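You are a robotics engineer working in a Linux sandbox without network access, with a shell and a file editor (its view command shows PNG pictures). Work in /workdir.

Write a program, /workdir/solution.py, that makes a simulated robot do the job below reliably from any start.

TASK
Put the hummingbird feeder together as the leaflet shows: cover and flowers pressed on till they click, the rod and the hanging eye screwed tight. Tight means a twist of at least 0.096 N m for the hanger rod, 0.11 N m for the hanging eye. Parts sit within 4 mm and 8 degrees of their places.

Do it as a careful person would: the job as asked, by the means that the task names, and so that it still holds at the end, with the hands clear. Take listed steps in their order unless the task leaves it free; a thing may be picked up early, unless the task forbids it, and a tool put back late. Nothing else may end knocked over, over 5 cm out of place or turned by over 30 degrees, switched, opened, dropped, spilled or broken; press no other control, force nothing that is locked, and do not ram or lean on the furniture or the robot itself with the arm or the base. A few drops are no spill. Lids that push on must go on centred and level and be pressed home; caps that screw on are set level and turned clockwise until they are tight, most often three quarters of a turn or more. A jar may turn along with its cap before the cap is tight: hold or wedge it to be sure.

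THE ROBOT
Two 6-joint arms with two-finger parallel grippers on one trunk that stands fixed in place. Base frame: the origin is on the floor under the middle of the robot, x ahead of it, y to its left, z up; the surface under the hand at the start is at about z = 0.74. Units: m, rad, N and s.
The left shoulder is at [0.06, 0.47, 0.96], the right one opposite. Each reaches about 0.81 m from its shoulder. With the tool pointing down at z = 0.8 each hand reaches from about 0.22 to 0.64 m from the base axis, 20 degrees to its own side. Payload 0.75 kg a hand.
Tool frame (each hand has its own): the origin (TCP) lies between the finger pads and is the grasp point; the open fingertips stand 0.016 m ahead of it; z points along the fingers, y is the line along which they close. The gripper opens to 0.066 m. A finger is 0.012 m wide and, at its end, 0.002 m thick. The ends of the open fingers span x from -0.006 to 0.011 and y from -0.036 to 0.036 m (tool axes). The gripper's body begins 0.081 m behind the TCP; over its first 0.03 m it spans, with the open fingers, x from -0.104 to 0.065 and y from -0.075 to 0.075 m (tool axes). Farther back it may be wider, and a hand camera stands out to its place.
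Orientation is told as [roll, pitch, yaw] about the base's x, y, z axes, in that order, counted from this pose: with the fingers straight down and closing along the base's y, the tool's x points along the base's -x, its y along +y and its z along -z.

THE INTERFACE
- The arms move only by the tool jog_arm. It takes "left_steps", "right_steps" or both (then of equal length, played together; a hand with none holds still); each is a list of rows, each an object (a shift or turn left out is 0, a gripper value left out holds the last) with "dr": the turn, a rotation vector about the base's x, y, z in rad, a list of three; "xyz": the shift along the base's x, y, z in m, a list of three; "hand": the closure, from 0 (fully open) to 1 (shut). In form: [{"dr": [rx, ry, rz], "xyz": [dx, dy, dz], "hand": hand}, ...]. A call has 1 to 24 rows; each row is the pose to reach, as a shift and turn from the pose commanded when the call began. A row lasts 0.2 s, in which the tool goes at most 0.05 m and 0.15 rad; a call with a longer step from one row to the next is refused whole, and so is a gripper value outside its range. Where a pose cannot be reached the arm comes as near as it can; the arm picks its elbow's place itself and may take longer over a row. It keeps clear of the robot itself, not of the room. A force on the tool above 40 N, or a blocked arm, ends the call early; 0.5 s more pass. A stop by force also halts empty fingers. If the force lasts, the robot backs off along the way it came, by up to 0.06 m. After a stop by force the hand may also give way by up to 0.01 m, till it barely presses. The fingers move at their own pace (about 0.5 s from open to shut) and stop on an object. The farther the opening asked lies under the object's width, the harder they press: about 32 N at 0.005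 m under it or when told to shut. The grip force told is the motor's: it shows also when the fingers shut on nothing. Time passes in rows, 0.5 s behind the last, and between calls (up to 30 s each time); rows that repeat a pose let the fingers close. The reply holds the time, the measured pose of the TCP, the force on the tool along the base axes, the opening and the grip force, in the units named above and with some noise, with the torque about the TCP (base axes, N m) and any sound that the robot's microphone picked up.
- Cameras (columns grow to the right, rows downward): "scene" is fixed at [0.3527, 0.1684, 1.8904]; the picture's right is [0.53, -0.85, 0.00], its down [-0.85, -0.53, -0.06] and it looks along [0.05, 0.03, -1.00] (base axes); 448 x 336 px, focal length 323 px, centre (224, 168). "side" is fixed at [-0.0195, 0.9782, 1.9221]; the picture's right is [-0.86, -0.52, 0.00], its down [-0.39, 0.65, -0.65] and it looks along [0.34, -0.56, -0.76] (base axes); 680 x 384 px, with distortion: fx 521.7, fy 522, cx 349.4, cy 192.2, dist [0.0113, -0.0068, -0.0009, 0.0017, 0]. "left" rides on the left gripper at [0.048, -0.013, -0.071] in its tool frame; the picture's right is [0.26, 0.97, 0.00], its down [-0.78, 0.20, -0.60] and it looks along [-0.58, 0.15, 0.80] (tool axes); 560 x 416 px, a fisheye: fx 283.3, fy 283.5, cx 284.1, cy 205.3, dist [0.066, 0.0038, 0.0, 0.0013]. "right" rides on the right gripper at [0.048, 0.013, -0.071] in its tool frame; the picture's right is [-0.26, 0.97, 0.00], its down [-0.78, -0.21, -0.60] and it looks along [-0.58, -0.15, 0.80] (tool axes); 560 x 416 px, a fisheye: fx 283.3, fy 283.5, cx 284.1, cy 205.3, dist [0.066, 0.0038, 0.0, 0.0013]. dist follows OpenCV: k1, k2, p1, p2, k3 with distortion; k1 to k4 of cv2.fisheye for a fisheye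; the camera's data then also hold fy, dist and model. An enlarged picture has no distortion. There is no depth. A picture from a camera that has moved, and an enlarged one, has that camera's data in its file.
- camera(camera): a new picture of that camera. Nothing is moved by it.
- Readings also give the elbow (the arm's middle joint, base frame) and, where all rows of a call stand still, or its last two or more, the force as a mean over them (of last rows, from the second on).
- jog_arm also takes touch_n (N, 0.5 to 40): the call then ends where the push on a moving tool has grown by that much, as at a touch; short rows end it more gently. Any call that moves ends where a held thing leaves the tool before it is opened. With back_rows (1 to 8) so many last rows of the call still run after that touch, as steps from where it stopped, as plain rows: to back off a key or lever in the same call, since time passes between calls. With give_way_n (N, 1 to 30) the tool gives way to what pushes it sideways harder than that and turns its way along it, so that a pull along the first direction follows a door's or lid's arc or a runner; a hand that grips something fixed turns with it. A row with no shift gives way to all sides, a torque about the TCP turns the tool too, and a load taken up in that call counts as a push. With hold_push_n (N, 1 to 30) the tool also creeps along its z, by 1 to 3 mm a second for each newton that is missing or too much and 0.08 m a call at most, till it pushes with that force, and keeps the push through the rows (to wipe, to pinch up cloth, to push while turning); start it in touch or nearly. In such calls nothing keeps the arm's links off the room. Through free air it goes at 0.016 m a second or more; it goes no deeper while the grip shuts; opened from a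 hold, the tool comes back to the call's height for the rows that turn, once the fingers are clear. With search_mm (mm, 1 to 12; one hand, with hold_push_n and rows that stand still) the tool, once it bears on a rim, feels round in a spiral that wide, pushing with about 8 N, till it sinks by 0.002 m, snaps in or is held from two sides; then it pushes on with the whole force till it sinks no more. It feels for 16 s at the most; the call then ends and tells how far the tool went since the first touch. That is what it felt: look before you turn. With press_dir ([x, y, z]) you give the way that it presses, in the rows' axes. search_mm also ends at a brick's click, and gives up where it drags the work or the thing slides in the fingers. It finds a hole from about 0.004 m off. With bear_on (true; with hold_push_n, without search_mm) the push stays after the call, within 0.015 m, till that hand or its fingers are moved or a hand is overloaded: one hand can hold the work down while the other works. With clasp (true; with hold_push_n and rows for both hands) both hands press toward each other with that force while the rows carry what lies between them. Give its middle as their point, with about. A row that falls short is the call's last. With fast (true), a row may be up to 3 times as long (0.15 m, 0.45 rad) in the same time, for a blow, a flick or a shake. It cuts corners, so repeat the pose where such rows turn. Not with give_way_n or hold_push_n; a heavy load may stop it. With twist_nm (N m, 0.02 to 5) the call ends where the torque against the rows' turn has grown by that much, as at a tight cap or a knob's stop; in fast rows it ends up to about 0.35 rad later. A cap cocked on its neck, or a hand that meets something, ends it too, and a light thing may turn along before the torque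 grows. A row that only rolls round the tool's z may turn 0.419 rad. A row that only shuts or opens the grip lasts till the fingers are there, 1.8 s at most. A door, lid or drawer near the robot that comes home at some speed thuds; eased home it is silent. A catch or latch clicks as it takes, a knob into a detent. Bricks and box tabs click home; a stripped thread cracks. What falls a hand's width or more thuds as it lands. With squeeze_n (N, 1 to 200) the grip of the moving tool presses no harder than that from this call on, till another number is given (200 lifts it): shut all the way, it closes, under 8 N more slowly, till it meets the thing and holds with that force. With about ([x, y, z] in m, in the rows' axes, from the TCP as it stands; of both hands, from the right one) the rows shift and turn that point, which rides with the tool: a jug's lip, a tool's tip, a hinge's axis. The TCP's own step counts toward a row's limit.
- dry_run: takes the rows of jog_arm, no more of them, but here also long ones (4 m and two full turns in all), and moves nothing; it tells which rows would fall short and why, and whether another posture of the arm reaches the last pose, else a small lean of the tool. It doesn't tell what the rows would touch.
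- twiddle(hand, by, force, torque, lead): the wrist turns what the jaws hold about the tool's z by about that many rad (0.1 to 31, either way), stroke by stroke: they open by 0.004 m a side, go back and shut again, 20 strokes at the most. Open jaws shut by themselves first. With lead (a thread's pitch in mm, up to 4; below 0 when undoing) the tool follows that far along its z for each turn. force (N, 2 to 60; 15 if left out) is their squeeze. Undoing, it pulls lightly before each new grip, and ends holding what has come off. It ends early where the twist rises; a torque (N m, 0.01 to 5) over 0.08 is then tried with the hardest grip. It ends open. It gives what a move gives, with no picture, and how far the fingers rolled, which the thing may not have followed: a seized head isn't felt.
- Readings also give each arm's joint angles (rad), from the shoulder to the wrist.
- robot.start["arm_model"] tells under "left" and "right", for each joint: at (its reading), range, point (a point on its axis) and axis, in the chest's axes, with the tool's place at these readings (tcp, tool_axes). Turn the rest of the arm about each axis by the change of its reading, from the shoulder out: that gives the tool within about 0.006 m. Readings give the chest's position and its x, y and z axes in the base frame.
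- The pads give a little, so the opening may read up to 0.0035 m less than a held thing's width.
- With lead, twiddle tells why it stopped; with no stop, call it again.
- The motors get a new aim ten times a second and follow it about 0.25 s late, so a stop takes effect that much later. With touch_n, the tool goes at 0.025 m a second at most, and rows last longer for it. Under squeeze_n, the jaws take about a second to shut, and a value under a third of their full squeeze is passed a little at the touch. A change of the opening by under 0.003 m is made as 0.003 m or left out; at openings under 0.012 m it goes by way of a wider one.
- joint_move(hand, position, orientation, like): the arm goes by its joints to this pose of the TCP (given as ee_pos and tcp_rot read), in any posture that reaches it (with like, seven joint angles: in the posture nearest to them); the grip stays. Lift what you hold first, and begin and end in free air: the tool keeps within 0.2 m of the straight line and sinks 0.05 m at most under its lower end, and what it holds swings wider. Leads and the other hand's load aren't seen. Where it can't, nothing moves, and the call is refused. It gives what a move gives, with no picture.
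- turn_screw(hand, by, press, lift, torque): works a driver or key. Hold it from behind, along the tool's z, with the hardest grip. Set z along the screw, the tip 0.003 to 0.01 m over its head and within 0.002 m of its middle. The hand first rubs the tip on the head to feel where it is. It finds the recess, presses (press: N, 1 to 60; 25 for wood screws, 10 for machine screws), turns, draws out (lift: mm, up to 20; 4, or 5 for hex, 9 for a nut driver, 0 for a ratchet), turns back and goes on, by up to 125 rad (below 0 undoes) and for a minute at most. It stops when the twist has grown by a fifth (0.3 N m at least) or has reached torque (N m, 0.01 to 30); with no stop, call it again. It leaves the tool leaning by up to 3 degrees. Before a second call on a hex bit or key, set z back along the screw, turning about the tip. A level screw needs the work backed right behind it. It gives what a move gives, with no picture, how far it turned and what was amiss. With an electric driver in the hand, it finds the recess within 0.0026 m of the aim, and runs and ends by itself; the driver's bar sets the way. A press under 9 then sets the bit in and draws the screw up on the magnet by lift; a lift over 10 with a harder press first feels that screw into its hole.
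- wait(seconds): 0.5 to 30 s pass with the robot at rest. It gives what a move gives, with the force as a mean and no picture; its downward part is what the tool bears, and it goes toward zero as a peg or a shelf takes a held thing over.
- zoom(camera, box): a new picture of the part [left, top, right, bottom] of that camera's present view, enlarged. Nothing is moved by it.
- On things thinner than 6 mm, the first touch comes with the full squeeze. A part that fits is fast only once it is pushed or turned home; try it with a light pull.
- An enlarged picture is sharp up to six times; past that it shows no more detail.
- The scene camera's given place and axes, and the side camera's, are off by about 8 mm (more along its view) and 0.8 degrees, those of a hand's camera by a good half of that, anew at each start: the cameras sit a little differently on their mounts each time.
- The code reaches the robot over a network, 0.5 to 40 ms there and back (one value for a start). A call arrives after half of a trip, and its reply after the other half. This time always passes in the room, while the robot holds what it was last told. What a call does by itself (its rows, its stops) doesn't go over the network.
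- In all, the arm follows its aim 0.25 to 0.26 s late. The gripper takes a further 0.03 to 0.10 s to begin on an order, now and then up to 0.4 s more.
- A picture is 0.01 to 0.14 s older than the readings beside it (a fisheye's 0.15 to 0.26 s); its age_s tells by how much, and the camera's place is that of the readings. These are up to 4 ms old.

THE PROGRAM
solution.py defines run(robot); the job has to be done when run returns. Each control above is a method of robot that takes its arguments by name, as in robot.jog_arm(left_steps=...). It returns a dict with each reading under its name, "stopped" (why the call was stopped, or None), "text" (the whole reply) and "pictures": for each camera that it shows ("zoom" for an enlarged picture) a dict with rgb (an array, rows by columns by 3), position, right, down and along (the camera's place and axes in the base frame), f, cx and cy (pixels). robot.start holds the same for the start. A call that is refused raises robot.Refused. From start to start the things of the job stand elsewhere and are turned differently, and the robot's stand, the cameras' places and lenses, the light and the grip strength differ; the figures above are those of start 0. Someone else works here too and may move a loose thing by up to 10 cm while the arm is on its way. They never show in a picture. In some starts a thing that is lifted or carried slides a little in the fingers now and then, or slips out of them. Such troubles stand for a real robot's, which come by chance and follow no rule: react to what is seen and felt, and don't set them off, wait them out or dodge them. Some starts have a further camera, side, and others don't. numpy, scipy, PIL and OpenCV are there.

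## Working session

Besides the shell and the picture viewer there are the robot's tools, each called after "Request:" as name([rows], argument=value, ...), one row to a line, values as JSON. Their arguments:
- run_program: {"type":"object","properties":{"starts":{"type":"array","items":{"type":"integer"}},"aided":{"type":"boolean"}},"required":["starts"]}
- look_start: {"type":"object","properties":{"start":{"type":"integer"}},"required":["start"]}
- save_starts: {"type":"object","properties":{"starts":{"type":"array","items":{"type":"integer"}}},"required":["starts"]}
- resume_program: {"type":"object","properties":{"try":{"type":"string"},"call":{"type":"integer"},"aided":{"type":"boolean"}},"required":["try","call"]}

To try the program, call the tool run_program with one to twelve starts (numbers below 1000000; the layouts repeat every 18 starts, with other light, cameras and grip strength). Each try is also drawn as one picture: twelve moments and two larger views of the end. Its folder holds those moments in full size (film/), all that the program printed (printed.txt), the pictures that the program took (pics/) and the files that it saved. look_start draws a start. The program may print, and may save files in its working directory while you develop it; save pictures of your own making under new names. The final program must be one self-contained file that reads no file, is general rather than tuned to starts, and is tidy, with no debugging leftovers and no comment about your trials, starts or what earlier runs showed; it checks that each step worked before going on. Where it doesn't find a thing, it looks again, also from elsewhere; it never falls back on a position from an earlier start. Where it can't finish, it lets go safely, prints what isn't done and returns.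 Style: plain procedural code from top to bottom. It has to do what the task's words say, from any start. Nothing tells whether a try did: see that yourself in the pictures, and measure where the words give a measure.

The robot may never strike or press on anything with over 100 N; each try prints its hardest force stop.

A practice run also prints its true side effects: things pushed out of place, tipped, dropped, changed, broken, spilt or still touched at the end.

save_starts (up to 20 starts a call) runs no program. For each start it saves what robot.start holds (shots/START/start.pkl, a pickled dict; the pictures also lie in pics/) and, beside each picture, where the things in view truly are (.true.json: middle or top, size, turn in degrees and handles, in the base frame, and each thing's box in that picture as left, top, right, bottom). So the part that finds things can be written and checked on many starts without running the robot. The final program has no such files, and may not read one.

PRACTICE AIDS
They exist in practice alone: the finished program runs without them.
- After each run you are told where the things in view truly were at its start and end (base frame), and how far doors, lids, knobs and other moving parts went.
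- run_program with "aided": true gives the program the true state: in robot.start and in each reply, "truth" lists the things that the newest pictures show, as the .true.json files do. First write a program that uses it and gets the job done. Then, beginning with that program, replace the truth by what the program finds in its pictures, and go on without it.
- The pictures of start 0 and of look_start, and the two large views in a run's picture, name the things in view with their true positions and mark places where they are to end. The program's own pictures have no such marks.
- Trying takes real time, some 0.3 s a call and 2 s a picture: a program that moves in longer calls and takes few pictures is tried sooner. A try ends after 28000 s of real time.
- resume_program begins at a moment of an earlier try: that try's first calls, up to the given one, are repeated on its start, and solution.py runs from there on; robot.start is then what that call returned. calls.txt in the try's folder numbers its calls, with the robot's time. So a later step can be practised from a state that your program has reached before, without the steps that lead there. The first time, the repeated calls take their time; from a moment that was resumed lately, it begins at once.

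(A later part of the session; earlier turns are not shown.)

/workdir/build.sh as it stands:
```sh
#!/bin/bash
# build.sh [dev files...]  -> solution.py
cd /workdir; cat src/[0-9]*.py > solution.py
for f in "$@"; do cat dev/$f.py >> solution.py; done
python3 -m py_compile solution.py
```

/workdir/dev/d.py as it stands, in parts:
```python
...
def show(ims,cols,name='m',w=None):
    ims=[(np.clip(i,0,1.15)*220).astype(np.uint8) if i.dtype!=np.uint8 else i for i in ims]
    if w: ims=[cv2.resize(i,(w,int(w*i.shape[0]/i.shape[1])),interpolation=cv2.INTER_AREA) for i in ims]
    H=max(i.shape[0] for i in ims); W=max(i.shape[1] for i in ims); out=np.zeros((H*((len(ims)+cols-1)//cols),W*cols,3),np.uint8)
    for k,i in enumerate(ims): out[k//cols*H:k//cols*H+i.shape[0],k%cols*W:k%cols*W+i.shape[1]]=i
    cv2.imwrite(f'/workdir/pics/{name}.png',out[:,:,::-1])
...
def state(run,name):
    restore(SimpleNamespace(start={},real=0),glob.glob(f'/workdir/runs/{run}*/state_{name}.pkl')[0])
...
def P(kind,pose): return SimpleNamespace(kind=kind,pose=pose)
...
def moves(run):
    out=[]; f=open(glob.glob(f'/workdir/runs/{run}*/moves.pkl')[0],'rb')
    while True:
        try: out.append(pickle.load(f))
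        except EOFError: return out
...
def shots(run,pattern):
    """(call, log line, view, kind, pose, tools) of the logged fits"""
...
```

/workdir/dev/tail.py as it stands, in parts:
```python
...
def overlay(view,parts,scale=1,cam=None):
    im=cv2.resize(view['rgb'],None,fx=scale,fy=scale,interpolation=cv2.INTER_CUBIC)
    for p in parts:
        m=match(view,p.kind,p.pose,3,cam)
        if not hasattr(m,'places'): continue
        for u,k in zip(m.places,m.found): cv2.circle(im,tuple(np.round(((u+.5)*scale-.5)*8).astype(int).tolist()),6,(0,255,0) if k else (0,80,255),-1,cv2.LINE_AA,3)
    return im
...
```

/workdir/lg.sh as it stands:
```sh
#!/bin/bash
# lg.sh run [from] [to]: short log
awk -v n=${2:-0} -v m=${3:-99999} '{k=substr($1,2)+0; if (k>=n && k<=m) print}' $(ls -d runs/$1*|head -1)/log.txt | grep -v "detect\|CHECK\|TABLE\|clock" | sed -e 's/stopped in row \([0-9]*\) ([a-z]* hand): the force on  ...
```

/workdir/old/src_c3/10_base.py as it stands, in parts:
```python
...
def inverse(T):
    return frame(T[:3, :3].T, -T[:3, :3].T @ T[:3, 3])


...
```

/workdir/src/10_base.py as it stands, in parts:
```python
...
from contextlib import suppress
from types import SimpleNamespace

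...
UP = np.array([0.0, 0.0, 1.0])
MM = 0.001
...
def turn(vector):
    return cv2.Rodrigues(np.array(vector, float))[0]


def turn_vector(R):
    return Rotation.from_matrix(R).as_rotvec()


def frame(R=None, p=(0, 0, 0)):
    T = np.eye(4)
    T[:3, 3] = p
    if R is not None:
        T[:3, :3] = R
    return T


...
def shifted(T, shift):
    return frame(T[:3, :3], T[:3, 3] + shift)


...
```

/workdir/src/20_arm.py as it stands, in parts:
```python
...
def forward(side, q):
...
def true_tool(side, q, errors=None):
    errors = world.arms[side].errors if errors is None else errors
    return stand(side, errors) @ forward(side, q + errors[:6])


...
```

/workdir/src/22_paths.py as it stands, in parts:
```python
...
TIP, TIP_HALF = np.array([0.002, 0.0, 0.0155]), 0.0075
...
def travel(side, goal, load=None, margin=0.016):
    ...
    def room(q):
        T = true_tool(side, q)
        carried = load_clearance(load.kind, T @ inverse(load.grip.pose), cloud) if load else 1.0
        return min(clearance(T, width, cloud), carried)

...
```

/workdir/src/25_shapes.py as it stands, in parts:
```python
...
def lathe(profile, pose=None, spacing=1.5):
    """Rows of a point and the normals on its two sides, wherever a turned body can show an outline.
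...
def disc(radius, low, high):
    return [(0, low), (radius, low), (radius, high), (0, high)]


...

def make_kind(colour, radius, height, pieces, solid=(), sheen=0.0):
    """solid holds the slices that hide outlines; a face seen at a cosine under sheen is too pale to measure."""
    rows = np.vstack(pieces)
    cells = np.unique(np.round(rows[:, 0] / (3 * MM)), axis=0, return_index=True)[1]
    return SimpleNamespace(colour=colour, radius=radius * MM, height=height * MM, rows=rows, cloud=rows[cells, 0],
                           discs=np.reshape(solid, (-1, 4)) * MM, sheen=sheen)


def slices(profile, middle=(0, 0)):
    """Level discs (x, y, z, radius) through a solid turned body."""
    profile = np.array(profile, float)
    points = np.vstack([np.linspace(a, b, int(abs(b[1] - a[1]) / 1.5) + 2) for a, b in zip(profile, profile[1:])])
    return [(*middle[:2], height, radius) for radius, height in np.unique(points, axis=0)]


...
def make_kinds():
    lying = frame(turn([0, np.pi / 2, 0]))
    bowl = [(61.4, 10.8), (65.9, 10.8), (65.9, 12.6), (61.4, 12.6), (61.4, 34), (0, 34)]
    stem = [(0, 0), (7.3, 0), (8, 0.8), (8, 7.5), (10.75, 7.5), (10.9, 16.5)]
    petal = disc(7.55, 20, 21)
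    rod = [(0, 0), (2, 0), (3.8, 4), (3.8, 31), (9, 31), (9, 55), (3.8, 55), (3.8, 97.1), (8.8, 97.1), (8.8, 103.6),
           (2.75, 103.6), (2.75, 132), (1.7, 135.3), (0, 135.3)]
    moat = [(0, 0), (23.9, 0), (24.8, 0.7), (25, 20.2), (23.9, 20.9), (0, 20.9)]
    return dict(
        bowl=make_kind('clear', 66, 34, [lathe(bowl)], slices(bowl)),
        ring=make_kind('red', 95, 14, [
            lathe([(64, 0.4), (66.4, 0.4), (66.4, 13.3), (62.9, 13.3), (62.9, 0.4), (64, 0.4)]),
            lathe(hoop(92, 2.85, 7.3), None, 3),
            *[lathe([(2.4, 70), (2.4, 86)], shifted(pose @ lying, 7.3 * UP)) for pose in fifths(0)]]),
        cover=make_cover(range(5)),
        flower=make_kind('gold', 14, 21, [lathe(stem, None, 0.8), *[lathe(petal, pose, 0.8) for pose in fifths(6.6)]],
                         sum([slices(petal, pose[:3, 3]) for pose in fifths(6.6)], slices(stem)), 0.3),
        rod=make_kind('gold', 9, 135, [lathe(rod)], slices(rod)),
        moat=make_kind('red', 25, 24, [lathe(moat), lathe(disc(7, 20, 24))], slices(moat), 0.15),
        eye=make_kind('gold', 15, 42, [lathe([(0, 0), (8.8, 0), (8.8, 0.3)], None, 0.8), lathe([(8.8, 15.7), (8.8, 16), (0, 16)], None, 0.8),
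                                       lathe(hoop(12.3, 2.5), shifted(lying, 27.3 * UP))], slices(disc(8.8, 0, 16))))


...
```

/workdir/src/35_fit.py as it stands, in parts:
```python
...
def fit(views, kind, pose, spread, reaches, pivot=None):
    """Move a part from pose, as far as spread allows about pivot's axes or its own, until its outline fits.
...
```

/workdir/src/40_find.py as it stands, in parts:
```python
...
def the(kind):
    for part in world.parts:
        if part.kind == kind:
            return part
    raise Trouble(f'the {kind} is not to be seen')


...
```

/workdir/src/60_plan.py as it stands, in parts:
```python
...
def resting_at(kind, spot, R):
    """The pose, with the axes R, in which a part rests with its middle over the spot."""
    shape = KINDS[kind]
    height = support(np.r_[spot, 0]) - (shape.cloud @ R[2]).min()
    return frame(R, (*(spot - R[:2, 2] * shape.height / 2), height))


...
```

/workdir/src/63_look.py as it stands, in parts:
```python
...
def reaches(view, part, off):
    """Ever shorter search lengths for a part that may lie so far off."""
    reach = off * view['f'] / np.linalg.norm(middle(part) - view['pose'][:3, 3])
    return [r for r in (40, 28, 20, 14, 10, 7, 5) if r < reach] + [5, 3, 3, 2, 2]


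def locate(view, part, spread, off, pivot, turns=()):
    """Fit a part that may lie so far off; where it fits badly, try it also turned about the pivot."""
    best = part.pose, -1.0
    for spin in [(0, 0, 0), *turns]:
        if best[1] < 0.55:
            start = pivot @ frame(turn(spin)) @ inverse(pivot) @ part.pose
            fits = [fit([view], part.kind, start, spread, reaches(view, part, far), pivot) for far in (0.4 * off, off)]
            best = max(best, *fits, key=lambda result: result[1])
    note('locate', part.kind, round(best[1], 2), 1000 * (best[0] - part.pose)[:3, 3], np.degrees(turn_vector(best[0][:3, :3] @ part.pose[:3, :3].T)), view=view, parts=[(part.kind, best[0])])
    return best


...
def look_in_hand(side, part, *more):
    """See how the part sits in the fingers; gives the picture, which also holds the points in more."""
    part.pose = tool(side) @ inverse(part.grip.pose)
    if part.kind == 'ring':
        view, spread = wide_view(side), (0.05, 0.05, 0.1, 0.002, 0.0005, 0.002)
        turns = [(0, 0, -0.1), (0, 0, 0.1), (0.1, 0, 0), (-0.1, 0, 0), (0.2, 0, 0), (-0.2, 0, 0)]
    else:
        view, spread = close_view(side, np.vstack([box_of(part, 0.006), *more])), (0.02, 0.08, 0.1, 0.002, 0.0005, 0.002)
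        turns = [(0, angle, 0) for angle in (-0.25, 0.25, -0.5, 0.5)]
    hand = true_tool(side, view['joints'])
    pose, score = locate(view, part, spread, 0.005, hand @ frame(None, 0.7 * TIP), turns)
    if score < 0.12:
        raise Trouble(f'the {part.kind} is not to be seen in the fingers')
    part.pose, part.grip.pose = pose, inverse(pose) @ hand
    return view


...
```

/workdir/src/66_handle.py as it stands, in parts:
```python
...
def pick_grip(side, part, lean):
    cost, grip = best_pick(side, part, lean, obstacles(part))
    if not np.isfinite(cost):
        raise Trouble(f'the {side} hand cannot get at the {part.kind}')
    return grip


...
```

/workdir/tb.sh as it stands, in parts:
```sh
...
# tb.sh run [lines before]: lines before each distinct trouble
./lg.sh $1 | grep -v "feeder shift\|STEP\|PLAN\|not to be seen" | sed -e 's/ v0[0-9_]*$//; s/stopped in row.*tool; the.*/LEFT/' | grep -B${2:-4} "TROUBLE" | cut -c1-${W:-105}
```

View /workdir/pics/m.png

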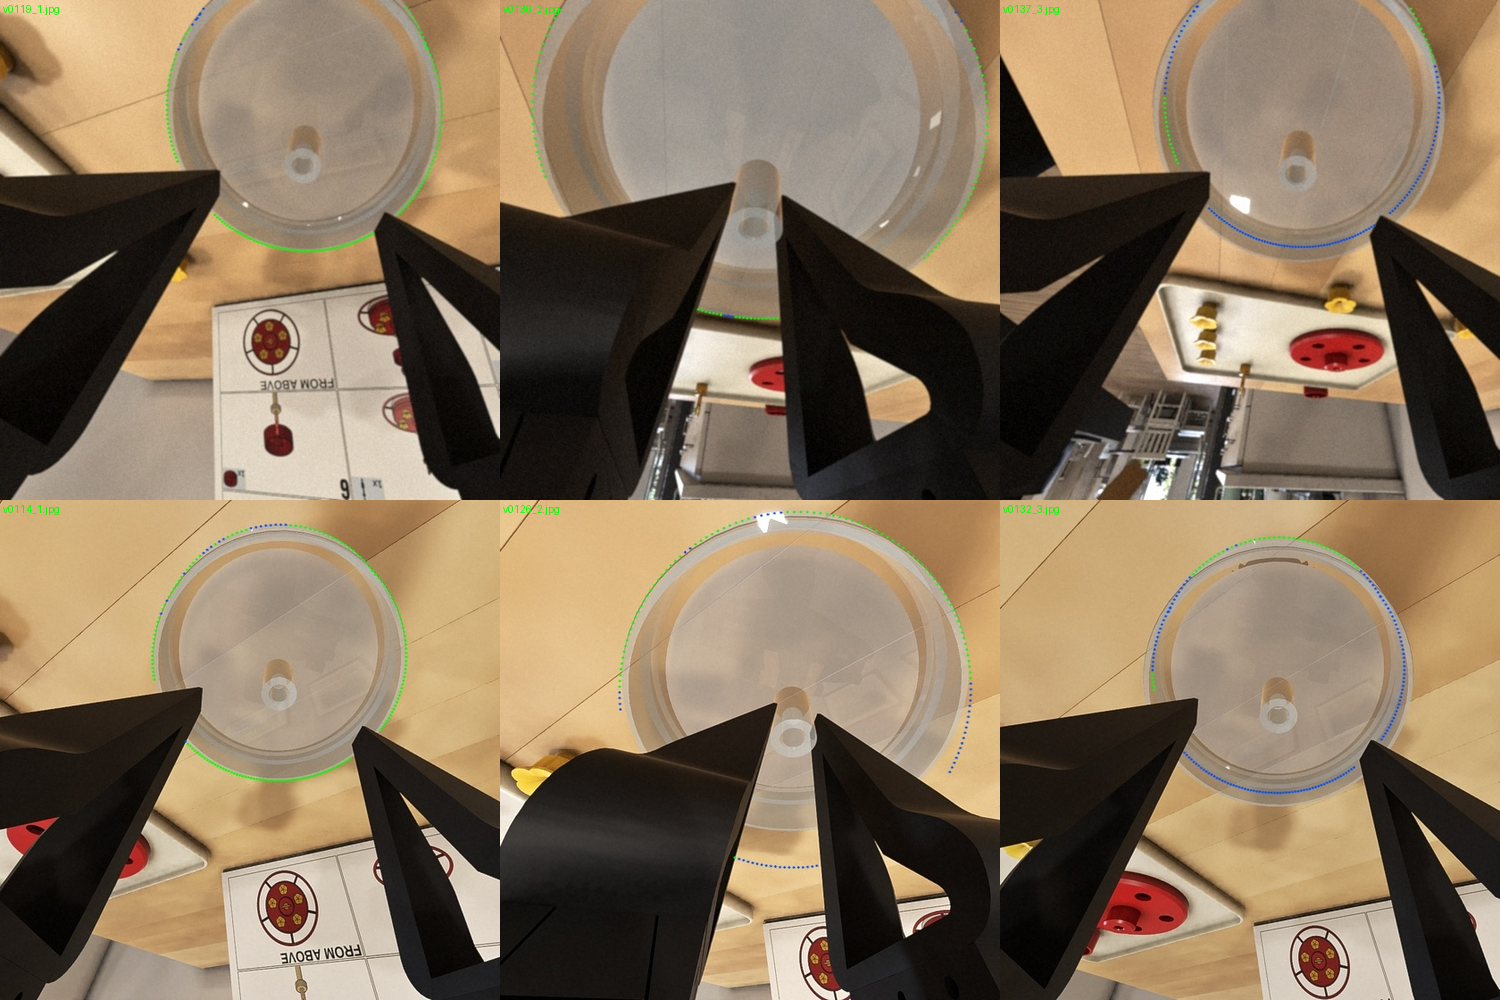

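```bash
cd /workdir && sed -i 's/- (shape.cloud @ R\[2\]).min()$/- (shape.cloud @ R[2]).min(initial=0)/' src/60_plan.py && grep -n "initial=0" src/60_plan.py && ./build.sh tail full && grep -E "^\[(11[4-9]|12[0-7])\]" runs/044_start5/trace.txt | cut -c1-200; cat > dev/p2.py <<'E'
from d import *
state('044_start5','00')
S=shots('044_start5','locate bowl')
n,line,v,kind,pose,tools=S[1]; print(line)
n0,_,v0,_,pose0,tools0=S[0]
bowl=the('bowl'); bowl.pose=pose0
g=pick_grip('left',bowl,0.0)
hand=true_tool('left',v['joints'])
start=hand@inverse(g.pose)
print(start)
ims=[]
for dz in (0,-.004,-.008,-.012):
    p=shifted(start,dz*UP)
    f,s=fit([v],'bowl',p,(0.02,0.08,0.1,0.002,0.0005,0.002),(14,10,7,5,5,3,3,2,2),hand@frame(None,.7*TIP))
    print(dz,s,1000*(f-start)[:3,3],np.degrees(turn_vector(f[:3,:3]@start[:3,:3].T)))
    ims+=[overlay(v,[P('bowl',p)]),overlay(v,[P('bowl',f)])]
show(ims,4,w=400)
E
cd dev && python3 p2.py
```

```text
146:    height = support(np.r_[spot, 0]) - (shape.cloud @ R[2]).min(initial=0)
[115] jog_arm l n=1 want [0 0 0] got [ 0.8 -0.1 -1.6] F [0.7, -0.1, 1.3] M [0.01, 0.05, 0.02] gap 0.0311 {'squeeze_n': 200}  []
[116] jog_arm l n=6 want [ -2.58  -0.31 -33.01] got [ -3.8   0.1 -30.3] F [-6.3, 4.5, 1.9] M [0.15, 0.04, 0.0] gap 0.0311 {}  []
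[117] jog_arm l n=3 want [6.07 1.84 3.58] got [ 4.  -1.1  1.7] F [-7.6, 5.8, 1.8] M [-0.03, 0.05, 0.04] gap 0.0311 {}  []
[118] jog_arm l n=4 want [ -3.15   1.41 -12.71] got [-1.   0.6 -8.7] F [2.2, -2.8, 2.9] M [0.18, 0.11, -0.04] gap 0.0311 {}  []
[119] jog_arm l n=4 want [ 2.47 -1.15 -3.14] got [ 0.4  0.5 -6.1] F [-10.3, 8.3, 1.3] M [-0.11, -0.01, 0.03] gap 0.0311 {}  []
[120] jog_arm l n=1 want [0 0 0] got [ 1.  -0.4 -0.3] F [-2.5, 1.1, 4.5] M [-0.08, -0.06, 0.03] gap 0.017 {'squeeze_n': 200}  []
[121] jog_arm l n=5 want [ 2.99 -2.35 37.03] got [-2.7  3.5  7.8] F [1.3, -0.8, -6.7] M [-0.11, -0.17, -0.04] gap 0.017 {}  []
[122] jog_arm l n=4 want [-2.85  2.49 -0.15] got [-2.3  1.9  2.1] F [1.9, -1.3, -4.5] M [-0.11, -0.17, 0.0] gap 0.017 {}  []
[123] jog_arm l n=9 want [-76.46  -4.22  -3.56] got [-72.9  -3.8   4. ] F [8.2, -7.6, -4.3] M [0.13, 0.17, 0.06] gap 0.017 {}  []
[124] jog_arm l n=4 want [ -2.71   4.97 -33.39] got [ 0.9 -0.7 -6.6] F [0.0, -1.4, 13.1] M [0.24, 0.4, 0.12] gap 0.0168 {}  []
[127] jog_arm l n=4 want [ 2.89 -2.12 -1.94] got [ 0.9 -1.2 -0.2] F [-7.9, 8.2, 10.6] M [0.18, 0.28, 0.03] gap 0.0168 {}  []
[126] locate bowl 0.1 [ 5.86 -3.13 -2.88] [-13.6  -18.24   8.79] v0126_2
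[[ 1.     -0.0075 -0.002   0.4201]
 [ 0.0075  1.      0.0022  0.1089]
 [ 0.002  -0.0022  1.      0.7459]
 [ 0.      0.      0.      1.    ]]
0 0.7803030303030303 [ 1.6844 -0.8193 -6.4461] [-0.0236 -0.2634 -0.7213]
-0.004 0.7819548872180451 [ 1.6866 -0.8157 -6.4655] [-0.0113 -0.3055 -0.6984]
-0.008 0.7593984962406015 [ 1.6892 -0.8201 -6.4867] [ 0.0167 -0.3551 -0.6464]
-0.012 0.7819548872180451 [ 1.6849 -0.8128 -6.4988] [ 0.0451 -0.3986 -0.5916]
```

```bash
cd /workdir && cat > dev/p3.py <<'E'
from d import *
state(sys.argv[1],'00')
for m in moves(sys.argv[1]):
    if int(sys.argv[2])<=m['n']<=int(sys.argv[3]):
        s=m['side']
        print(m['n'],s[0],int(m['sure']),'run',(1000*m['runs']).round().astype(int),'q-cmd',(1000*(m['q1']-m['aim'])).round().astype(int),'short',(1000*(m['goal']-m['q1'])).round().astype(int),(1000*(forward(s,m['q1'])-forward(s,m['goal']))[:3,3]).round(1),m['F'])
E
cd dev && python3 p3.py 044_start2 114 190
```

```text
117 l 1 run [-1466  1150  -808    49  -501   -23] q-cmd [ 4  8  5  2 11  0] short [ -2  -3   6  -6 -10   2] [0.7 2.  0. ] [-11.9, 8.1, 2.1]
121 l 1 run [ -2  41  28  -3 -75  11] q-cmd [ 1  6 -1  7  5 -7] short [ 1  0  2 -2 -2  7] [ 0.1 -0.7  0.9] [1.7, -2.1, 2.5]
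122 l 1 run [  0  12   4  -2 -16   6] q-cmd [ 0  6  2  5  1 -5] short [ 1  0 -1  1  2  4] [-0.3 -0.5 -0.4] [3.3, -1.6, 2.6]
123 l 1 run [  0  14   0   0 -13   4] q-cmd [-1  4  5  5 -1 -8] short [ 2  2 -3  0  4  6] [-0.3 -0.9  0.4] [2.4, -0.9, 2.7]
125 l 1 run [  0 -34  -5   0  39   0] q-cmd [ 0 62  9  1  5  0] short [ -1 -21   2   4  -8  -8] [ -4.    2.6 -12.3] [-0.3, 0.0, -5.9]
126 l 1 run [  0 -18  -3   0  22   0] q-cmd [  0  56  17   0 -12   3] short [  0 -13  -6   2  10  -3] [-2.1  1.2 -9.3] [4.9, -2.4, -6.8]
127 l 1 run [-131 -329  612 -202 -245 1049] q-cmd [ 4 50 -4  1  5 -2] short [-1 -6  5  5 -3 -1] [ 0.3 -0.3 -1.4] [8.3, -6.7, -5.4]
128 l 1 run [  0  27   8  -2 -37  10] q-cmd [ 5  6 -5  0  7  4] short [-1  0  5  4 -4 -7] [ 1.  -0.9  1.3] [2.4, -1.1, 1.9]
131 l 1 run [ -5  23 -13  23   5 -23] q-cmd [ 2 -5 18 -1 -7 -1] short [ 1 11 -8 -2  4  3] [-0.5  0.   3.3] [-7.8, 7.3, 4.8]
132 l 1 run [ 0 22 -6 -4 -6  5] q-cmd [  0 -11   7   9  14 -10] short [  2  15   5  -4 -10   9] [ 1.9 -2.   8. ] [-8.3, 8.2, 14.0]
134 l 1 run [  0 -94 -13  19 105 -27] q-cmd [ 1 42 11  0 -2 -1] short [ 0  4  1 -3 -2  3] [ 0.7 -0.   2. ] [3.7, -2.6, -3.9]
139 l 1 run [  0 -88 -42  14 128 -26] q-cmd [-1 47  8 -6  5 11] short [ 1 -2  4  5 -9 -9] [-1.2 -0.5  0.1] [-0.2, -0.4, -4.3]
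140 l 1 run [  0 -74 -78  13 151 -25] q-cmd [-1 45 15 -1 -2 -2] short [ 0  0 -4 -2  0  5] [-0.7  0.9 -1. ] [-0.1, -0.6, -5.1]
142 l 1 run [1587 -645  318  140  419 -937] q-cmd [-1 21  7 -3 -8  8] short [-1 24 -8  1  6 -6] [-1.9 -2.3  4.3] [5.3, 5.2, 2.5]
161 l 1 run [-1616  1047  -925    -3   169   -22] q-cmd [ 1 12 -3 -1  9 -1] short [  2  -8  15   6 -12   4] [-1.  -2.1  0.1] [-8.7, 7.7, -1.2]
164 l 1 run [   0 -589  992   12 -926    0] q-cmd [-1 40 -4 -2  5  5] short [ 1  4  5 -1 -2 -7] [ 1.  -1.2  3. ] [6.7, -6.9, -0.2]
167 l 1 run [ 185  301 -457 -270  424 1669] q-cmd [-5  6 11  9 -3 -4] short [ 4 -1 -1 -5  1  3] [-0.8 -0.7 -1. ] [-9.6, 5.4, -1.0]
171 l 1 run [ -208   119    85   279  -217 -1643] q-cmd [ 4  4  2 -4 -3  4] short [-2  1 -3  2  7 -2] [ 0.6  0.  -0.2] [-2.9, 3.1, 1.6]
175 l 1 run [  6  52  18 -17 -75  17] q-cmd [-2  2 -1  5  6 -6] short [ 0  3  1  1 -4  4] [ 0.  -0.4  1.8] [0.1, -0.1, 2.6]
176 l 1 run [  0  16   2   0 -18   4] q-cmd [-3  3 -5  5  9 -8] short [ 1  1  5  0 -5  5] [ 0.5 -0.9  1.7] [1.4, -1.1, 2.9]
177 l 1 run [  0  19   6   0 -25   4] q-cmd [-2  4  0  3  6 -4] short [-1  0  0  2 -2  1] [-0.1  0.2  0.2] [-1.6, 0.7, 3.1]
179 l 1 run [  0 -13   7  -3  13  25] q-cmd [-3 50  1  7 -5 -8] short [ 1 -7 -1 -1  3  5] [-0.9  0.4 -3.5] [7.2, -6.6, -6.6]
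182 l 1 run [  0  16   2  -2 -25   2] q-cmd [-3 -8 -3  4 21 -4] short [  1  13   3   2 -16   0] [-0.1 -0.7  6.6] [-6.2, 5.1, 16.9]
184 l 1 run [  0 -90 -13   0 102   0] q-cmd [-1 44 13 -1  4  3] short [ 0  0 -3  0 -7 -1] [-1.7  1.7 -0.9] [-1.1, 0.8, -4.9]
189 l 1 run [  0 -84 -41   0 125  -2] q-cmd [-1 44 20 -1 -9  2] short [ 1  0 -9 -1  8  1] [-1.5  0.8 -2.6] [0.4, -0.3, -4.8]
190 l 1 run [  0 -80 -90   0 171  -2] q-cmd [ 0 46 13 -2 -5  3] short [-1 -2 -1  1  2  0] [ 0.4  0.1 -1. ] [-0.5, -0.3, -4.8]
```

```bash
cd /workdir && cat > dev/p2.py <<'E'
from d import *
state('044_start5','00')
S=shots('044_start5','locate bowl')
n,line,v,kind,pose,tools=S[1]; print(line, v['f'])
n0,_,v0,_,pose0,tools0=S[0]
bowl=the('bowl'); bowl.pose=pose0
g=pick_grip('left',bowl,0.0)
hand=true_tool('left',v['joints'])
d=np.array([5.86,-3.13,-2.88])*MM; R=turn(np.radians([-13.6,-18.24,8.79]))
start=frame(R.T@pose[:3,:3],pose[:3,3]-d)
print(start, hand@inverse(g.pose))
bowl.pose=start
print(reaches(v,bowl,.002),reaches(v,bowl,.005))
ims=[]
for rs in (reaches(v,bowl,.002),reaches(v,bowl,.005),(14,10,7,5,5,3,3,2,2)):
    f,s=fit([v],'bowl',start,(0.02,0.08,0.1,0.002,0.0005,0.002),rs,hand@frame(None,.7*TIP))
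    print(s,1000*(f-start)[:3,3],np.degrees(turn_vector(f[:3,:3]@start[:3,:3].T)))
    ims+=[overlay(v,[P('bowl',f)])]
show([overlay(v,[P('bowl',start)])]+ims,4,w=400)
E
cd dev && python3 p2.py
```

```text
[126] locate bowl 0.1 [ 5.86 -3.13 -2.88] [-13.6  -18.24   8.79] v0126_2 257.8
[[ 1.     -0.0025 -0.0023  0.4195]
 [ 0.0025  1.      0.001   0.1096]
 [ 0.0023 -0.001   1.      0.7476]
 [ 0.      0.      0.      1.    ]] [[ 1.     -0.0075 -0.002   0.4201]
 [ 0.0075  1.      0.0022  0.1089]
 [ 0.002  -0.0022  1.      0.7459]
 [ 0.      0.      0.      1.    ]]
[5, 5, 3, 3, 2, 2] [10, 7, 5, 5, 3, 3, 2, 2]
-0.9622641509433962 [-0.1171  0.0313  0.3291] [0.0593 0.1645 0.1089]
-0.6116504854368932 [-1.8023  1.4845 -1.2307] [3.0243 3.6492 0.5549]
-0.6116504854368932 [-1.8023  1.487  -1.2306] [3.0278 3.6479 0.5509]
```

```bash
cd /workdir && python3 - <<'E'
import re
def sub(f,a,b):
    s=open(f).read(); assert s.count(a)==1,(f,a,s.count(a)); open(f,'w').write(s.replace(a,b))
sub('src/60_plan.py','.min(initial=0)','.min()')
sub('src/25_shapes.py','''def make_kind(colour, radius, height, pieces, solid=(), sheen=0.0):
    """solid holds the slices that hide outlines; a face seen at a cosine under sheen is too pale to measure."""
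    rows = np.vstack(pieces)
    cells = np.unique(np.round(rows[:, 0] / (3 * MM)), axis=0, return_index=True)[1]
    return SimpleNamespace(colour=colour, radius=radius * MM, height=height * MM, rows=rows, cloud=rows[cells, 0],
''','''def make_kind(colour, radius, height, pieces, solid=(), sheen=0.0, faint=()):
    """solid holds the slices that hide outlines; a face seen at a cosine under sheen is too pale to measure,
    and so are the faint pieces."""
    rows, points = np.vstack(pieces), np.vstack([*pieces, *faint])[:, 0]
    cells = np.unique(np.round(points / (3 * MM)), axis=0, return_index=True)[1]
    return SimpleNamespace(colour=colour, radius=radius * MM, height=height * MM, rows=rows, cloud=points[cells],
''')
sub('src/25_shapes.py',"[lathe(bowl)], slices(bowl)),","[lathe(bowl)], slices(bowl), faint=[lathe(disc(60, 0, 1))]),")
sub('src/22_paths.py',"cloud) if load else 1.0","cloud) - 0.006 if load else 1.0")
sub('src/63_look.py','''def locate(view, part, spread, off, pivot, turns=()):
    """Fit a part that may lie so far off; where it fits badly, try it also turned about the pivot."""
    best = part.pose, -1.0
    for spin in [(0, 0, 0), *turns]:
        if best[1] < 0.55:
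            start = pivot @ frame(turn(spin)) @ inverse(pivot) @ part.pose
''','''def locate(view, part, spread, off, pivot, turns=(), drops=()):
    """Fit a part that may lie so far off; where it fits badly, try it also lower and turned about the pivot."""
    best = part.pose, -1.0
    for spin, drop in product([(0, 0, 0), *turns], [0, *drops]):
        if best[1] < 0.55:
            start = shifted(pivot @ frame(turn(spin)) @ inverse(pivot) @ part.pose, -drop * UP)
''')
sub('src/63_look.py',"hand @ frame(None, 0.7 * TIP), turns)","hand @ frame(None, 0.7 * TIP), turns, (0.005, 0.01))")
sub('src/10_base.py',"from types import","from itertools import product\nfrom types import")
E
./build.sh tail full; cat > dev/sub.py <<'E'
def sub(f,a,b):
    f='/workdir/src/'+f if '/' not in f else f
    s=open(f).read(); assert s.count(a)==1,(f,a,s.count(a)); open(f,'w').write(s.replace(a,b))
E
```

```text
(no output)
```

Request:
run_program(starts=[2,5], aided=true)

```text
start 2: the program ran to its end; ended at 910 s after 626 calls; force stops 0; side effects: none; picture: runs/045_start2/film.png
truly, at the start (base frame, m): nectar bowl middle [0.563, 0.173, 0.757], turned 16.0 degrees; perch ring middle [0.437, 0.47, 0.751], turned -91.0 degrees; ant moat middle [0.572, -0.296, 0.752], turned -68.0 degrees; feeder cover middle [0.537, -0.099, 0.757], turned 88.0 degrees; feeding flower middle [0.364, -0.03, 0.754], turned -90.0 degrees; feeding flower middle [0.364, -0.092, 0.754], turned -90.0 degrees; feeding flower middle [0.364, -0.154, 0.754], turned -90.0 degrees; feeding flower middle [0.638, 0.03, 0.75], turned -70.0 degrees; feeding flower middle [0.487, 0.038, 0.75], turned 134.0 degrees; hanger rod middle [0.606, 0.488, 0.753], turned 179.0 degrees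; hanging eye middle [0.422, -0.217, 0.765], turned -90.0 degrees; cream parts tray middle [0.482, -0.125, 0.747], turned -90.0 degrees
truly, at the end (base frame, m): nectar bowl middle [0.405, 0.144, 0.757], turned -35.0 degrees; perch ring middle [0.405, 0.144, 0.759], turned -129.0 degrees; ant moat middle [0.572, -0.296, 0.752], turned -68.0 degrees; feeder cover middle [0.405, 0.144, 0.781], turned 171.0 degrees; feeding flower middle [0.448, 0.151, 0.781], turned -58.0 degrees; feeding flower middle [0.366, 0.164, 0.781], turned 100.0 degrees; feeding flower middle [0.374, 0.113, 0.781], turned 27.0 degrees; feeding flower middle [0.638, 0.03, 0.75], turned -70.0 degrees; feeding flower middle [0.425, 0.105, 0.781], turned 149.0 degrees; hanger rod middle [0.606, 0.488, 0.753], turned 179.0 degrees; hanging eye middle [0.422, -0.217, 0.765], turned -90.0 degrees
truly, parts that move: trash can lid turns from 0 (shut) to 94 (open) degrees: -0 at the start, -0 to -0 on the way, -0 at the end
Trying to press the flowers in: the right hand cannot bring the flower to its place
Trying to press the flowers in: no hand can bring the flower to the feeder
Trying to press the flowers in: no hand can bring the flower to the feeder
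Trying to press the flowers in: no hand can bring the flower to the feeder
Trying to press the flowers in: no hand can bring the flower to the feeder
Trying to press the flowers in: no hand can bring the flower to the feeder
Trying to press the flowers in: no hand can bring the flower to the feeder
Trying to press the flowers in: no hand can bring the flower to the feeder
Trying to press the flowers in: no hand can bring the flower to the feeder
Trying to press the flowers in: no hand can bring the flower to the feeder
Giving up: could not press the flowers in. Not done: press the flowers in; screw the rod in; put the moat on; screw the eye on

start 5: the program ran to its end; ended at 655 s after 424 calls; force stops 0; side effects: feeder flower1 is still touched; picture: runs/045_start5/film.png
truly, at the start (base frame, m): nectar bowl middle [0.498, 0.11, 0.757], turned -9.0 degrees; perch ring middle [0.452, 0.404, 0.751], turned -91.0 degrees; ant moat middle [0.573, -0.273, 0.756], turned 77.0 degrees; feeder cover middle [0.554, -0.158, 0.757], turned -90.0 degrees; feeding flower middle [0.365, -0.104, 0.754], turned -90.0 degrees; feeding flower middle [0.366, -0.166, 0.754], turned -90.0 degrees; feeding flower middle [0.366, -0.228, 0.754], turned -90.0 degrees; feeding flower middle [0.392, -0.023, 0.75], turned -85.0 degrees; feeding flower middle [0.427, -0.121, 0.754], turned -70.0 degrees; hanger rod middle [0.621, 0.421, 0.753], turned 179.0 degrees; hanging eye middle [0.424, -0.291, 0.765], turned -90.0 degrees; cream parts tray middle [0.484, -0.198, 0.747], turned -90.0 degrees
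truly, at the end (base frame, m): nectar bowl middle [0.432, 0.116, 0.757], turned -9.0 degrees; perch ring middle [0.431, 0.116, 0.759], turned -172.0 degrees; ant moat middle [0.573, -0.273, 0.756], turned 77.0 degrees; feeder cover middle [0.432, 0.116, 0.781], turned -24.0 degrees; feeding flower middle [0.414, 0.076, 0.781], turned 84.0 degrees; feeding flower middle [0.231, 0.682, 1.048], turned -5.0 degrees; feeding flower middle [0.366, -0.228, 0.754], turned -90.0 degrees; feeding flower middle [0.464, 0.086, 0.781], turned -59.0 degrees; feeding flower middle [0.388, 0.121, 0.781], turned 49.0 degrees; hanger rod middle [0.621, 0.421, 0.753], turned 179.0 degrees; hanging eye middle [0.424, -0.291, 0.765], turned -90.0 degrees
Trying to press the flowers in: the left hand cannot bring the flower to its place
Trying to press the flowers in: the left hand cannot bring the flower to its place
Trying to press the flowers in: the left hand cannot bring the flower to its place
Trying to press the flowers in: the left hand cannot bring the flower to its place
Trying to press the flowers in: the left hand cannot bring the flower to its place
Trying to press the flowers in: the left hand cannot bring the flower to its place
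Trying to press the flowers in: the left hand cannot bring the flower to its place
Trying to press the flowers in: the left hand cannot bring the flower to its place
Trying to press the flowers in: the left hand cannot bring the flower to its place
Giving up: could not press the flowers in. Not done: press the flowers in; screw the rod in; put the moat on; screw the eye on
Clearing the left hand: the left hand cannot bring the flower to its place
```

```bash
cd /workdir && ./lg.sh 045_start2 100 | sed -e 's/ v0[0-9_]*$//' | head -150 | cut -c1-130
```

```text
[105] STEP bowl
[114] SITE [0.41 0.16] 0.085 0.7207426794633435
[114] TAKE bowl left 10 [562.06 171.65 757.24] upright
[119] locate bowl 0.93 [ 0.05 0.07 -0. ] [ 0.09 -0.08 -0.79]
[122] lower 13.9 [ 1.03 -1.04 0.19] [-7.3, 5.1, 1.6]
[123] lower 6.1 [-1.16 -1.08 -0.59] [-8.6, 4.5, 2.2]
[125] grip [ 0.45 -1.03 -0.44] 0.0173 0.0174
[131] locate bowl 0.95 [ 0.38 0.58 -0.44] [-0.16 -0.09 -0.86]
[132] lower 17.8 [-0.32 0.89 -0.63] [-4.4, 4.8, 1.1]
[133] lower 9.2 [ 1.41 -1.18 3.51] [-3.4, 4.3, 4.3]
[138] locate bowl 0.92 [1.04 0.34 0.01] [-0.25 -0.08 -0.19]
[138] STEP ring
[149] feeder shift [-0.74 -0.49 0. ]
[149] PLAN ring (np.float64(0.21), 'left', None)
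[154] locate bowl 1.0 [-0.43 -0.3 -0.16] [0.04 0.03 0. ]
[154] TAKE ring left 0.0 [435.9 469.39 751.4 ] upright
[158] locate ring 0.66 [-0.51 0.1 0.01] [ 0.04 0.25 -0.14]
[161] lower 15.4 [-1.08 -0.89 0.14] [-1.9, 0.7, 3.1]
[162] lower 7.5 [-1.15 -0.5 -1.64] [-1.6, 0.0, 2.7]
[164] grip [ 0.92 -0. -1.01] 0.0026 0.0045000000000000005
[170] locate ring 0.58 [11.19 1.64 -0.75] [-0.54 -0.92 -6.37]
[170] locate bowl 0.56 [-0.25 1.03 0.13] [ 0.02 -0. 0.02]
[170] miss [11.66 -3.1 35.81] 1.3806064335875534
[173] locate ring 0.62 [ 0.22 -0.15 -0.04] [-0.15 0.12 -0.11]
[173] locate bowl 0.45 [-0.07 0.24 0.07] [ 0.01 -0. 0.01]
[173] miss [ 1.37 0.32 28.52] 0.04614212835917893
[175] lower 11.8 [-0.76 -0.1 -2.16] [-3.8, 4.9, 1.3]
[176] lower 1.6 [-0.87 -0.22 -1.43] [-3.3, 5.6, 1.8]
[177] lower 17.5 [-0.49 0.68 -1.41] [1.9, -3.0, 1.9]
[178] lower 8.1 [0.35 1.26 0.83] [-7.9, 9.3, 3.6]
[180] locate ring 0.47 [-0.01 0.01 3.68] [ 2.7 -0.02 0.12]
[180] locate bowl 0.07 [-0.44 -0.42 -0.01] [ 0. -0. -0.]
[180] rests [ 0.03 0.45 -1.58] 2.590834661522641
[180] z [ 0.55 1.06 -1.17] True
[192] best_pose ring [np.float64(0.46), np.float64(0.46), np.float64(0.45), np.float64(0.24), np.float64(0.24), np.float64(0.24)] 
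[192] seen
[192] seen
[192] seen
[192] STEP cover
[203] feeder shift [0.56 0.72 0. ]
[203] PLAN cover (np.float64(1.79), 'right', None)
[208] locate bowl 1.0 [-0.13 1.12 0.08] [ 0.05 -0.01 0. ]
[208] TAKE cover right 40 [ 536.93 -100.9 757.64] upright
[216] locate cover 0.45 [-0.37 0.57 0.01] [ 0.09 -0.1 -0.09]
[219] lower 13.4 [-0.08 0.47 0.72] [0.6, 2.2, 1.9]
[220] lower 6.1 [-0.55 -0.06 -0.48] [-6.2, -7.6, 3.4]
[221] grip [ 0.13 0.66 -0.37] 0.0303 0.032
[227] locate cover 0.51 [-0.13 0.78 0.11] [0.25 0.17 0.26]
[227] miss [-1.37 0.58 18.61] 0.3371920419513765
[229] lower 9.7 [-0.31 0.56 -0.24] [1.4, 3.9, 3.2]
[230] lower 1.1 [-0.04 0.88 0.86] [3.5, 7.6, 7.2]
[231] press 10 {} [ 0.15 0.45 -0.63] None [4.6, 9.2, 11.7] []
[232] press 17 {} [-0.09 -0.05 -0.4 ] None [4.7, 9.3, 14.6] []
[233] press 24 {} [-0.02 0.06 -0.23] None [2.7, 4.5, 20.7] []
[234] press 30 {} [-0.05 0.08 -1.73] None [3.8, 5.5, 28.1] ['heard: snap']
[235] press 1 {} [-0.33 -1.27 0.27] None [-5.5, -9.5, 11.9] ['heard: snap']
[235] z [-0.38 0.14 -1.15] True
[236] press 1 {} [-0.01 -0.23 0.24] None [-5.0, -9.5, 6.5] ['heard: snap']
[238] STEP flower
[251] feeder shift [1.31 0.24 0. ]
[256] locate cover 0.85 [0.39 0.2 0.39] [ 0.11 0.21 -0.31]
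[256] PLAN flower (np.float64(0.61), 'left', 3)
[256] TAKE flower left 10 [486.47 35.52 750.51] upright
[260] locate flower 0.32 [-0.37 0.5 0. ] [-0. 0. -0.75]
[263] lower 13.9 [ 0.21 1.87 -2.79] [-2.5, 2.0, 2.4]
[264] lower 3.1 [-0.03 -1.42 -0.12] [-12.6, 12.6, 2.1]
[267] grip [-1.12 -0.74 -2.18] 0.0252 0.0263
[273] locate flower 0.78 [0.89 0.09 0.44] [-1.17 -0.57 0.03]
[273] locate cover 0.5 [ 0.24 0.31 -0.5 ] [-0.3 0.76 -0.13]
[273] miss [-0.24 0.97 21.69] 1.4283263684012253
[275] lower 9.7 [ 3.74 -2.42 5.11] [-4.1, 3.7, 4.4]
[276] press 10 {'search_mm': 3} [-8.29 -2.74 -8.27] stopped in row 6 (left hand): it sank and bears again, or is held from two sid
[276] z [-4.54 -5.16 -0.16] True
[277] press 1 {} [ 0.02 -0.19 -0.1 ] None [3.9, -3.1, 7.8] ['heard: snap']
[279] STEP flower
[292] feeder shift [-1.56 -4.77 0. ]
[297] locate cover 0.83 [-0.55 0.07 0.25] [ 0.12 0.2 -1.86]
[297] PLAN flower (np.float64(0.35), 'left', 4)
[297] TAKE flower left 10 [363.64 -32.1 754.49] upright
[301] locate flower 0.59 [ 0.32 -0.06 0. ] [ 0.02 -0.01 0.5 ]
[304] lower 14.4 [ 1.29 0.04 -0.2 ] [0.9, -2.0, 2.6]
[305] lower 6.2 [-1.11 0.31 -3.18] [1.7, -3.7, 2.4]
[307] grip [ 1.46 -0.86 1.34] 0.0253 0.0263
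[313] locate flower 0.79 [0.16 0.22 0.23] [-0.72 -1.52 0.22]
[313] locate cover 0.5 [-0.17 0.11 -0.09] [ 0.43 -0.34 0.1 ]
[313] miss [-0.15 -0.82 22.12] 2.01541109023543
[315] lower 10.8 [ 2.87 -2.1 4.5 ] [-5.2, 4.1, 4.8]
[316] lower 8.0 [ 3.91 -2.54 7.57] [2.9, -2.8, 16.1]
[316] z [ 3.91 -2.54 7.07] False
[320] locate flower 0.72 [0.46 0.39 0.4 ] [0.2 0.28 0.84]
[320] locate cover 0.47 [0.32 0.18 0.27] [ 0.46 -0.26 -0.04]
[320] miss [-0.93 0.98 18.39] 0.7378844964038392
[322] lower 9.4 [ 0.78 -0.5 2.92] [-0.6, -1.7, 13.6]
[323] press 10 {'search_mm': 3} [-1.69 1.52 -6.84] stopped in row 6 (left hand): it sank and bears again, or is held from two side
[323] z [-0.91 1.01 -0.91] True
[324] press 1 {} [ 0.12 -0.16 -0.01] None [3.6, -3.2, 7.6] ['heard: snap']
[326] STEP flower
[339] feeder shift [ 0.28 -0.27 0. ]
[339] PLAN flower (np.float64(0.79), 'left', 1)
[339] TAKE flower left 20 [363.77 -94.03 754.49] upright
[344] locate flower 0.61 [ 0.18 -0.21 0. ] [-0. -0.02 -0.25]
[348] lower 11.2 [-0.25 -1.97 0.69] [-2.6, 5.7, 2.7]
[349] lower 3.9 [-0.59 1.66 -4.97] [-2.7, 4.4, 2.0]
[354] grip [ 0.32 -0.75 1.47] 0.0253 0.0263
[361] locate flower 0.78 [-0.59 1.7 -3.44] [2.98 1.62 1.39]
[361] locate cover 0.4 [-0.35 0.03 -0.28] [-0.41 0.34 1.35]
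[361] miss [-0.2 2.12 17.29] 3.273729989377742
[363] lower 13.5 [-0.36 0.2 -0.62] [-2.1, 2.5, 3.4]
[364] lower 4.9 [-0.64 -0.72 -0.49] [-0.8, 1.9, 3.2]
[365] lower 3.0 [-0.12 -0.79 0.41] [-0.2, -2.0, 4.2]
[365] z [-0.12 -0.79 -0.09] True
[366] press 1 {} [ 0. 0.1 -0.2] None [-4.5, 3.4, 3.6] ['heard: snap']
[368] STEP flower
[380] feeder shift [ 1.46 -1.19 0. ]
[380] PLAN flower None
[380] PLAN flower (np.float64(1.1), 'right', 2)
[380] TAKE flower right -30 [ 363.84 -156.12 754.5 ] upright
[385] locate flower 0.83 [0.08 0.29 0.01] [-0.02 -0.03 0.49]
[390] lower 12.9 [ 0.21 -1.01 -1.41] [-3.2, -2.8, 3.3]
[391] lower 3.5 [ 1. 0.38 -0.22] [-6.6, -8.0, 3.0]
[392] grip [ 1.7 0.8 -0.81] 0.0253 0.0263
[399] locate flower 0.66 [ 0.67 0.61 -4.29] [ 4.01 -1.91 -2.31]
[399] locate cover 0.59 [ 0.41 -1.6 0.76] [0.07 0.02 0.11]
[399] miss [-0.78 -0.55 11.83] 4.508201793577937
[403] lower 6.0 [2.88 2.69 3.06] [4.5, 7.4, 6.1]
[404] press 10 {'search_mm': 3} [-3.9 -3.84 -6.3 ] stopped in row 6 (right hand): it sank and bears again, or is held from two sid
[405] press 10 {} [ 0.23 0.39 -0.46] None [4.8, 8.9, 9.9] []
[406] press 17 {} [-0.13 -0.15 -0.33] None [5.1, 9.5, 14.1] []
[407] press 24 {} [ 0.24 -0.04 -0.65] None [5.1, 8.7, 22.4] []
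[408] press 30 {} [ 0.01 0.72 -1.84] None [5.0, 8.3, 28.2] []
[409] press 30 {} [ 0.27 0.23 -2.32] None [6.8, 11.1, 31.2] []
[410] press 1 {} [-1.3 -2.55 0.89] None [-3.3, -4.9, 12.8] []
[410] z [-1.7 -2.56 -4.96] False
[411] TROUBLE press the flowers in the right hand cannot bring the flower to its place
[419] locate flower 0.54 [8. 0.1 8.74] [ 1.61 -25.52 -0.39]
[423] lower 18.4 [ 0.32 -1.16 1.05] [-5.3, -8.1, 3.2]
[424] lower 11.4 [1.4 0.98 1.43] [-4.6, -8.6, 1.7]
[425] lower 4.8 [1.26 1.89 3.52] [4.1, 2.4, 12.0]
[430] locate flower 0.69 [-1.02 -0.32 0. ] [ 0.01 -0.01 0.61]
[441] feeder shift [-9.93 -9.87 0. ]
[446] locate cover 0.82 [-0.9 -0.25 0.61] [0.12 0.13 7.86]
[446] PLAN flower (np.float64(0.44), 'left', 2)
[446] TAKE flower left 10 [360.52 -28.55 754.5 ] upright
[450] locate flower 0.77 [ 0.15 -0.03 0. ] [0.01 0.02 0.02]
[453] lower 14.3 [-0.08 2.2 -1.94] [-1.2, 0.2, 3.4]
[454] lower 4.3 [-1.36 1.07 -1.79] [0.8, 0.5, 2.6]
[456] grip [-0.11 2.34 -2.36] 0.0253 0.0263
[462] locate flower 0.64 [-0.68 1.33 -0.43] [-1.33 -1.44 0.13]
[462] locate cover 0.58 [-0.36 0.42 -0.13] [0.31 0.1 0.09]
[462] miss [-1.4 0.73 21.13] 1.7126943880462617
```

```bash
cd /workdir && ./lg.sh 045_start5 330 | sed -e 's/ v0[0-9_]*$//' | head -50 | cut -c1-130
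```

```text
[332] locate flower 0.53 [-0.52 0.24 0.01] [ 0.01 -0.04 -0.73]
[335] lower 14.7 [-1.26 -2.49 -1.91] [-5.2, -5.8, 2.7]
[336] lower 4.8 [ 0.97 -0.02 0.25] [-7.5, -9.1, 3.2]
[337] grip [1.94 0.92 0.17] 0.0255 0.0263
[343] locate flower 0.58 [-0.14 0.11 0.47] [ 0.49 -0.29 -0.59]
[343] locate cover 0.54 [0.18 1.18 0.61] [ 0.15 0.14 -0.42]
[343] miss [-0.63 -1.8 20.47] 0.2849606518206522
[345] lower 9.6 [1.18 3.34 4.88] [-0.6, -1.3, 4.0]
[346] lower 8.4 [1.16 3.47 8.2 ] [0.6, 1.9, 9.1]
[346] z [1.16 3.47 7.7 ] False
[350] locate flower 0.6 [ 0.31 -0.27 0.19] [-0.65 0.03 0.6 ]
[350] locate cover 0.52 [ 0.26 -0.4 0.92] [ 0.22 0.08 -0.04]
[350] miss [-1.32 -2.27 11.66] 1.589838550904612
[353] lower 5.5 [-0.57 -0.92 -1.62] [-2.1, -1.9, 2.4]
[354] lower 1.9 [0.13 0.35 1.49] [-8.0, -12.7, 4.0]
[355] press 10 {} [ 0.97 2.38 -1.35] None [2.8, 8.0, 11.5] ['heard: snap']
[356] press 1 {} [-0.32 -1.3 0.21] None [-5.3, -9.4, 3.9] ['heard: snap']
[356] z [ 0.78 1.43 -0.15] True
[357] press 1 {} [-0.07 0.08 -0. ] None [-5.7, -12.1, 4.1] ['heard: snap']
[359] STEP flower
[372] feeder shift [1.96 2.26 0. ]
[372] PLAN flower (np.float64(1.94), 'left', 0)
[372] TAKE flower left 40 [ 363.15 -169.19 754.47] upright
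[377] locate flower 0.4 [0.41 0.38 0. ] [ 0.02 -0.02 6.09]
[381] lower 12.1 [ 0.8 -2.39 2.41] [-0.8, 2.9, 1.9]
[382] lower 6.5 [-1.89 -0.88 -1.61] [-2.8, 6.2, 1.9]
[385] grip [-0.3 0.32 -2.09] 0.0253 0.0263
[392] locate flower 0.62 [0.72 0.06 0.07] [ 0.2 -1.75 -0.17]
[392] locate cover 0.26 [ 1.47 1.75 -0.27] [-0.09 -0.02 -0.48]
[392] miss [ 0.08 -2.21 21.11] 2.1055108661486215
[395] lower 8.6 [ 2.25 -1.29 5.13] [-9.7, 6.6, 5.1]
[396] press 10 {'search_mm': 3} [-9.55 -1.71 -5.69] None [7.3, -0.2, 12.2] []
[397] press 10 {} [-0.12 -0.27 -0.02] None [1.8, 2.6, 13.2] []
[398] press 17 {} [-0.01 -0.13 -0.12] None [8.1, -1.8, 18.6] []
[399] press 24 {} [-0.44 -0.01 -0.06] None [10.4, -0.8, 25.2] []
[400] press 30 {} [-0.21 -0.06 -0.11] None [11.8, -1.8, 31.3] []
[401] press 30 {} [-0.2 -0.23 -0. ] None [11.7, -0.4, 33.2] []
[402] press 1 {} [ 0.37 -0.82 0.3 ] None [-11.2, 7.9, 5.7] []
[402] z [-7.9 -4.51 2.44] False
[406] locate flower 0.26 [5.51 1.93 1.03] [ 5.69 -17.01 2.06]
[406] locate cover 0.2 [ 0.2 -0.58 0.57] [ 0.1 -0.17 0.65]
[406] miss [-1.98 -2.28 24.39] 18.43182198796302
[413] locate flower 0.82 [-1.19 6.52 -1.33] [7.82 1.64 1.35]
[413] locate cover 0.14 [-0.55 0.25 -0.01] [-0.46 -0.12 -2.9 ]
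[413] miss [ 1.42 2.47 22.46] 7.844924887667593
[413] TROUBLE press the flowers in the left hand cannot bring the flower to its place
[414] TROUBLE press the flowers in the left hand cannot bring the flower to its place
[415] TROUBLE press the flowers in the left hand cannot bring the flower to its place
[416] TROUBLE press the flowers in the left hand cannot bring the flower to its place
[417] TROUBLE press the flowers in the left hand cannot bring the flower to its place
```

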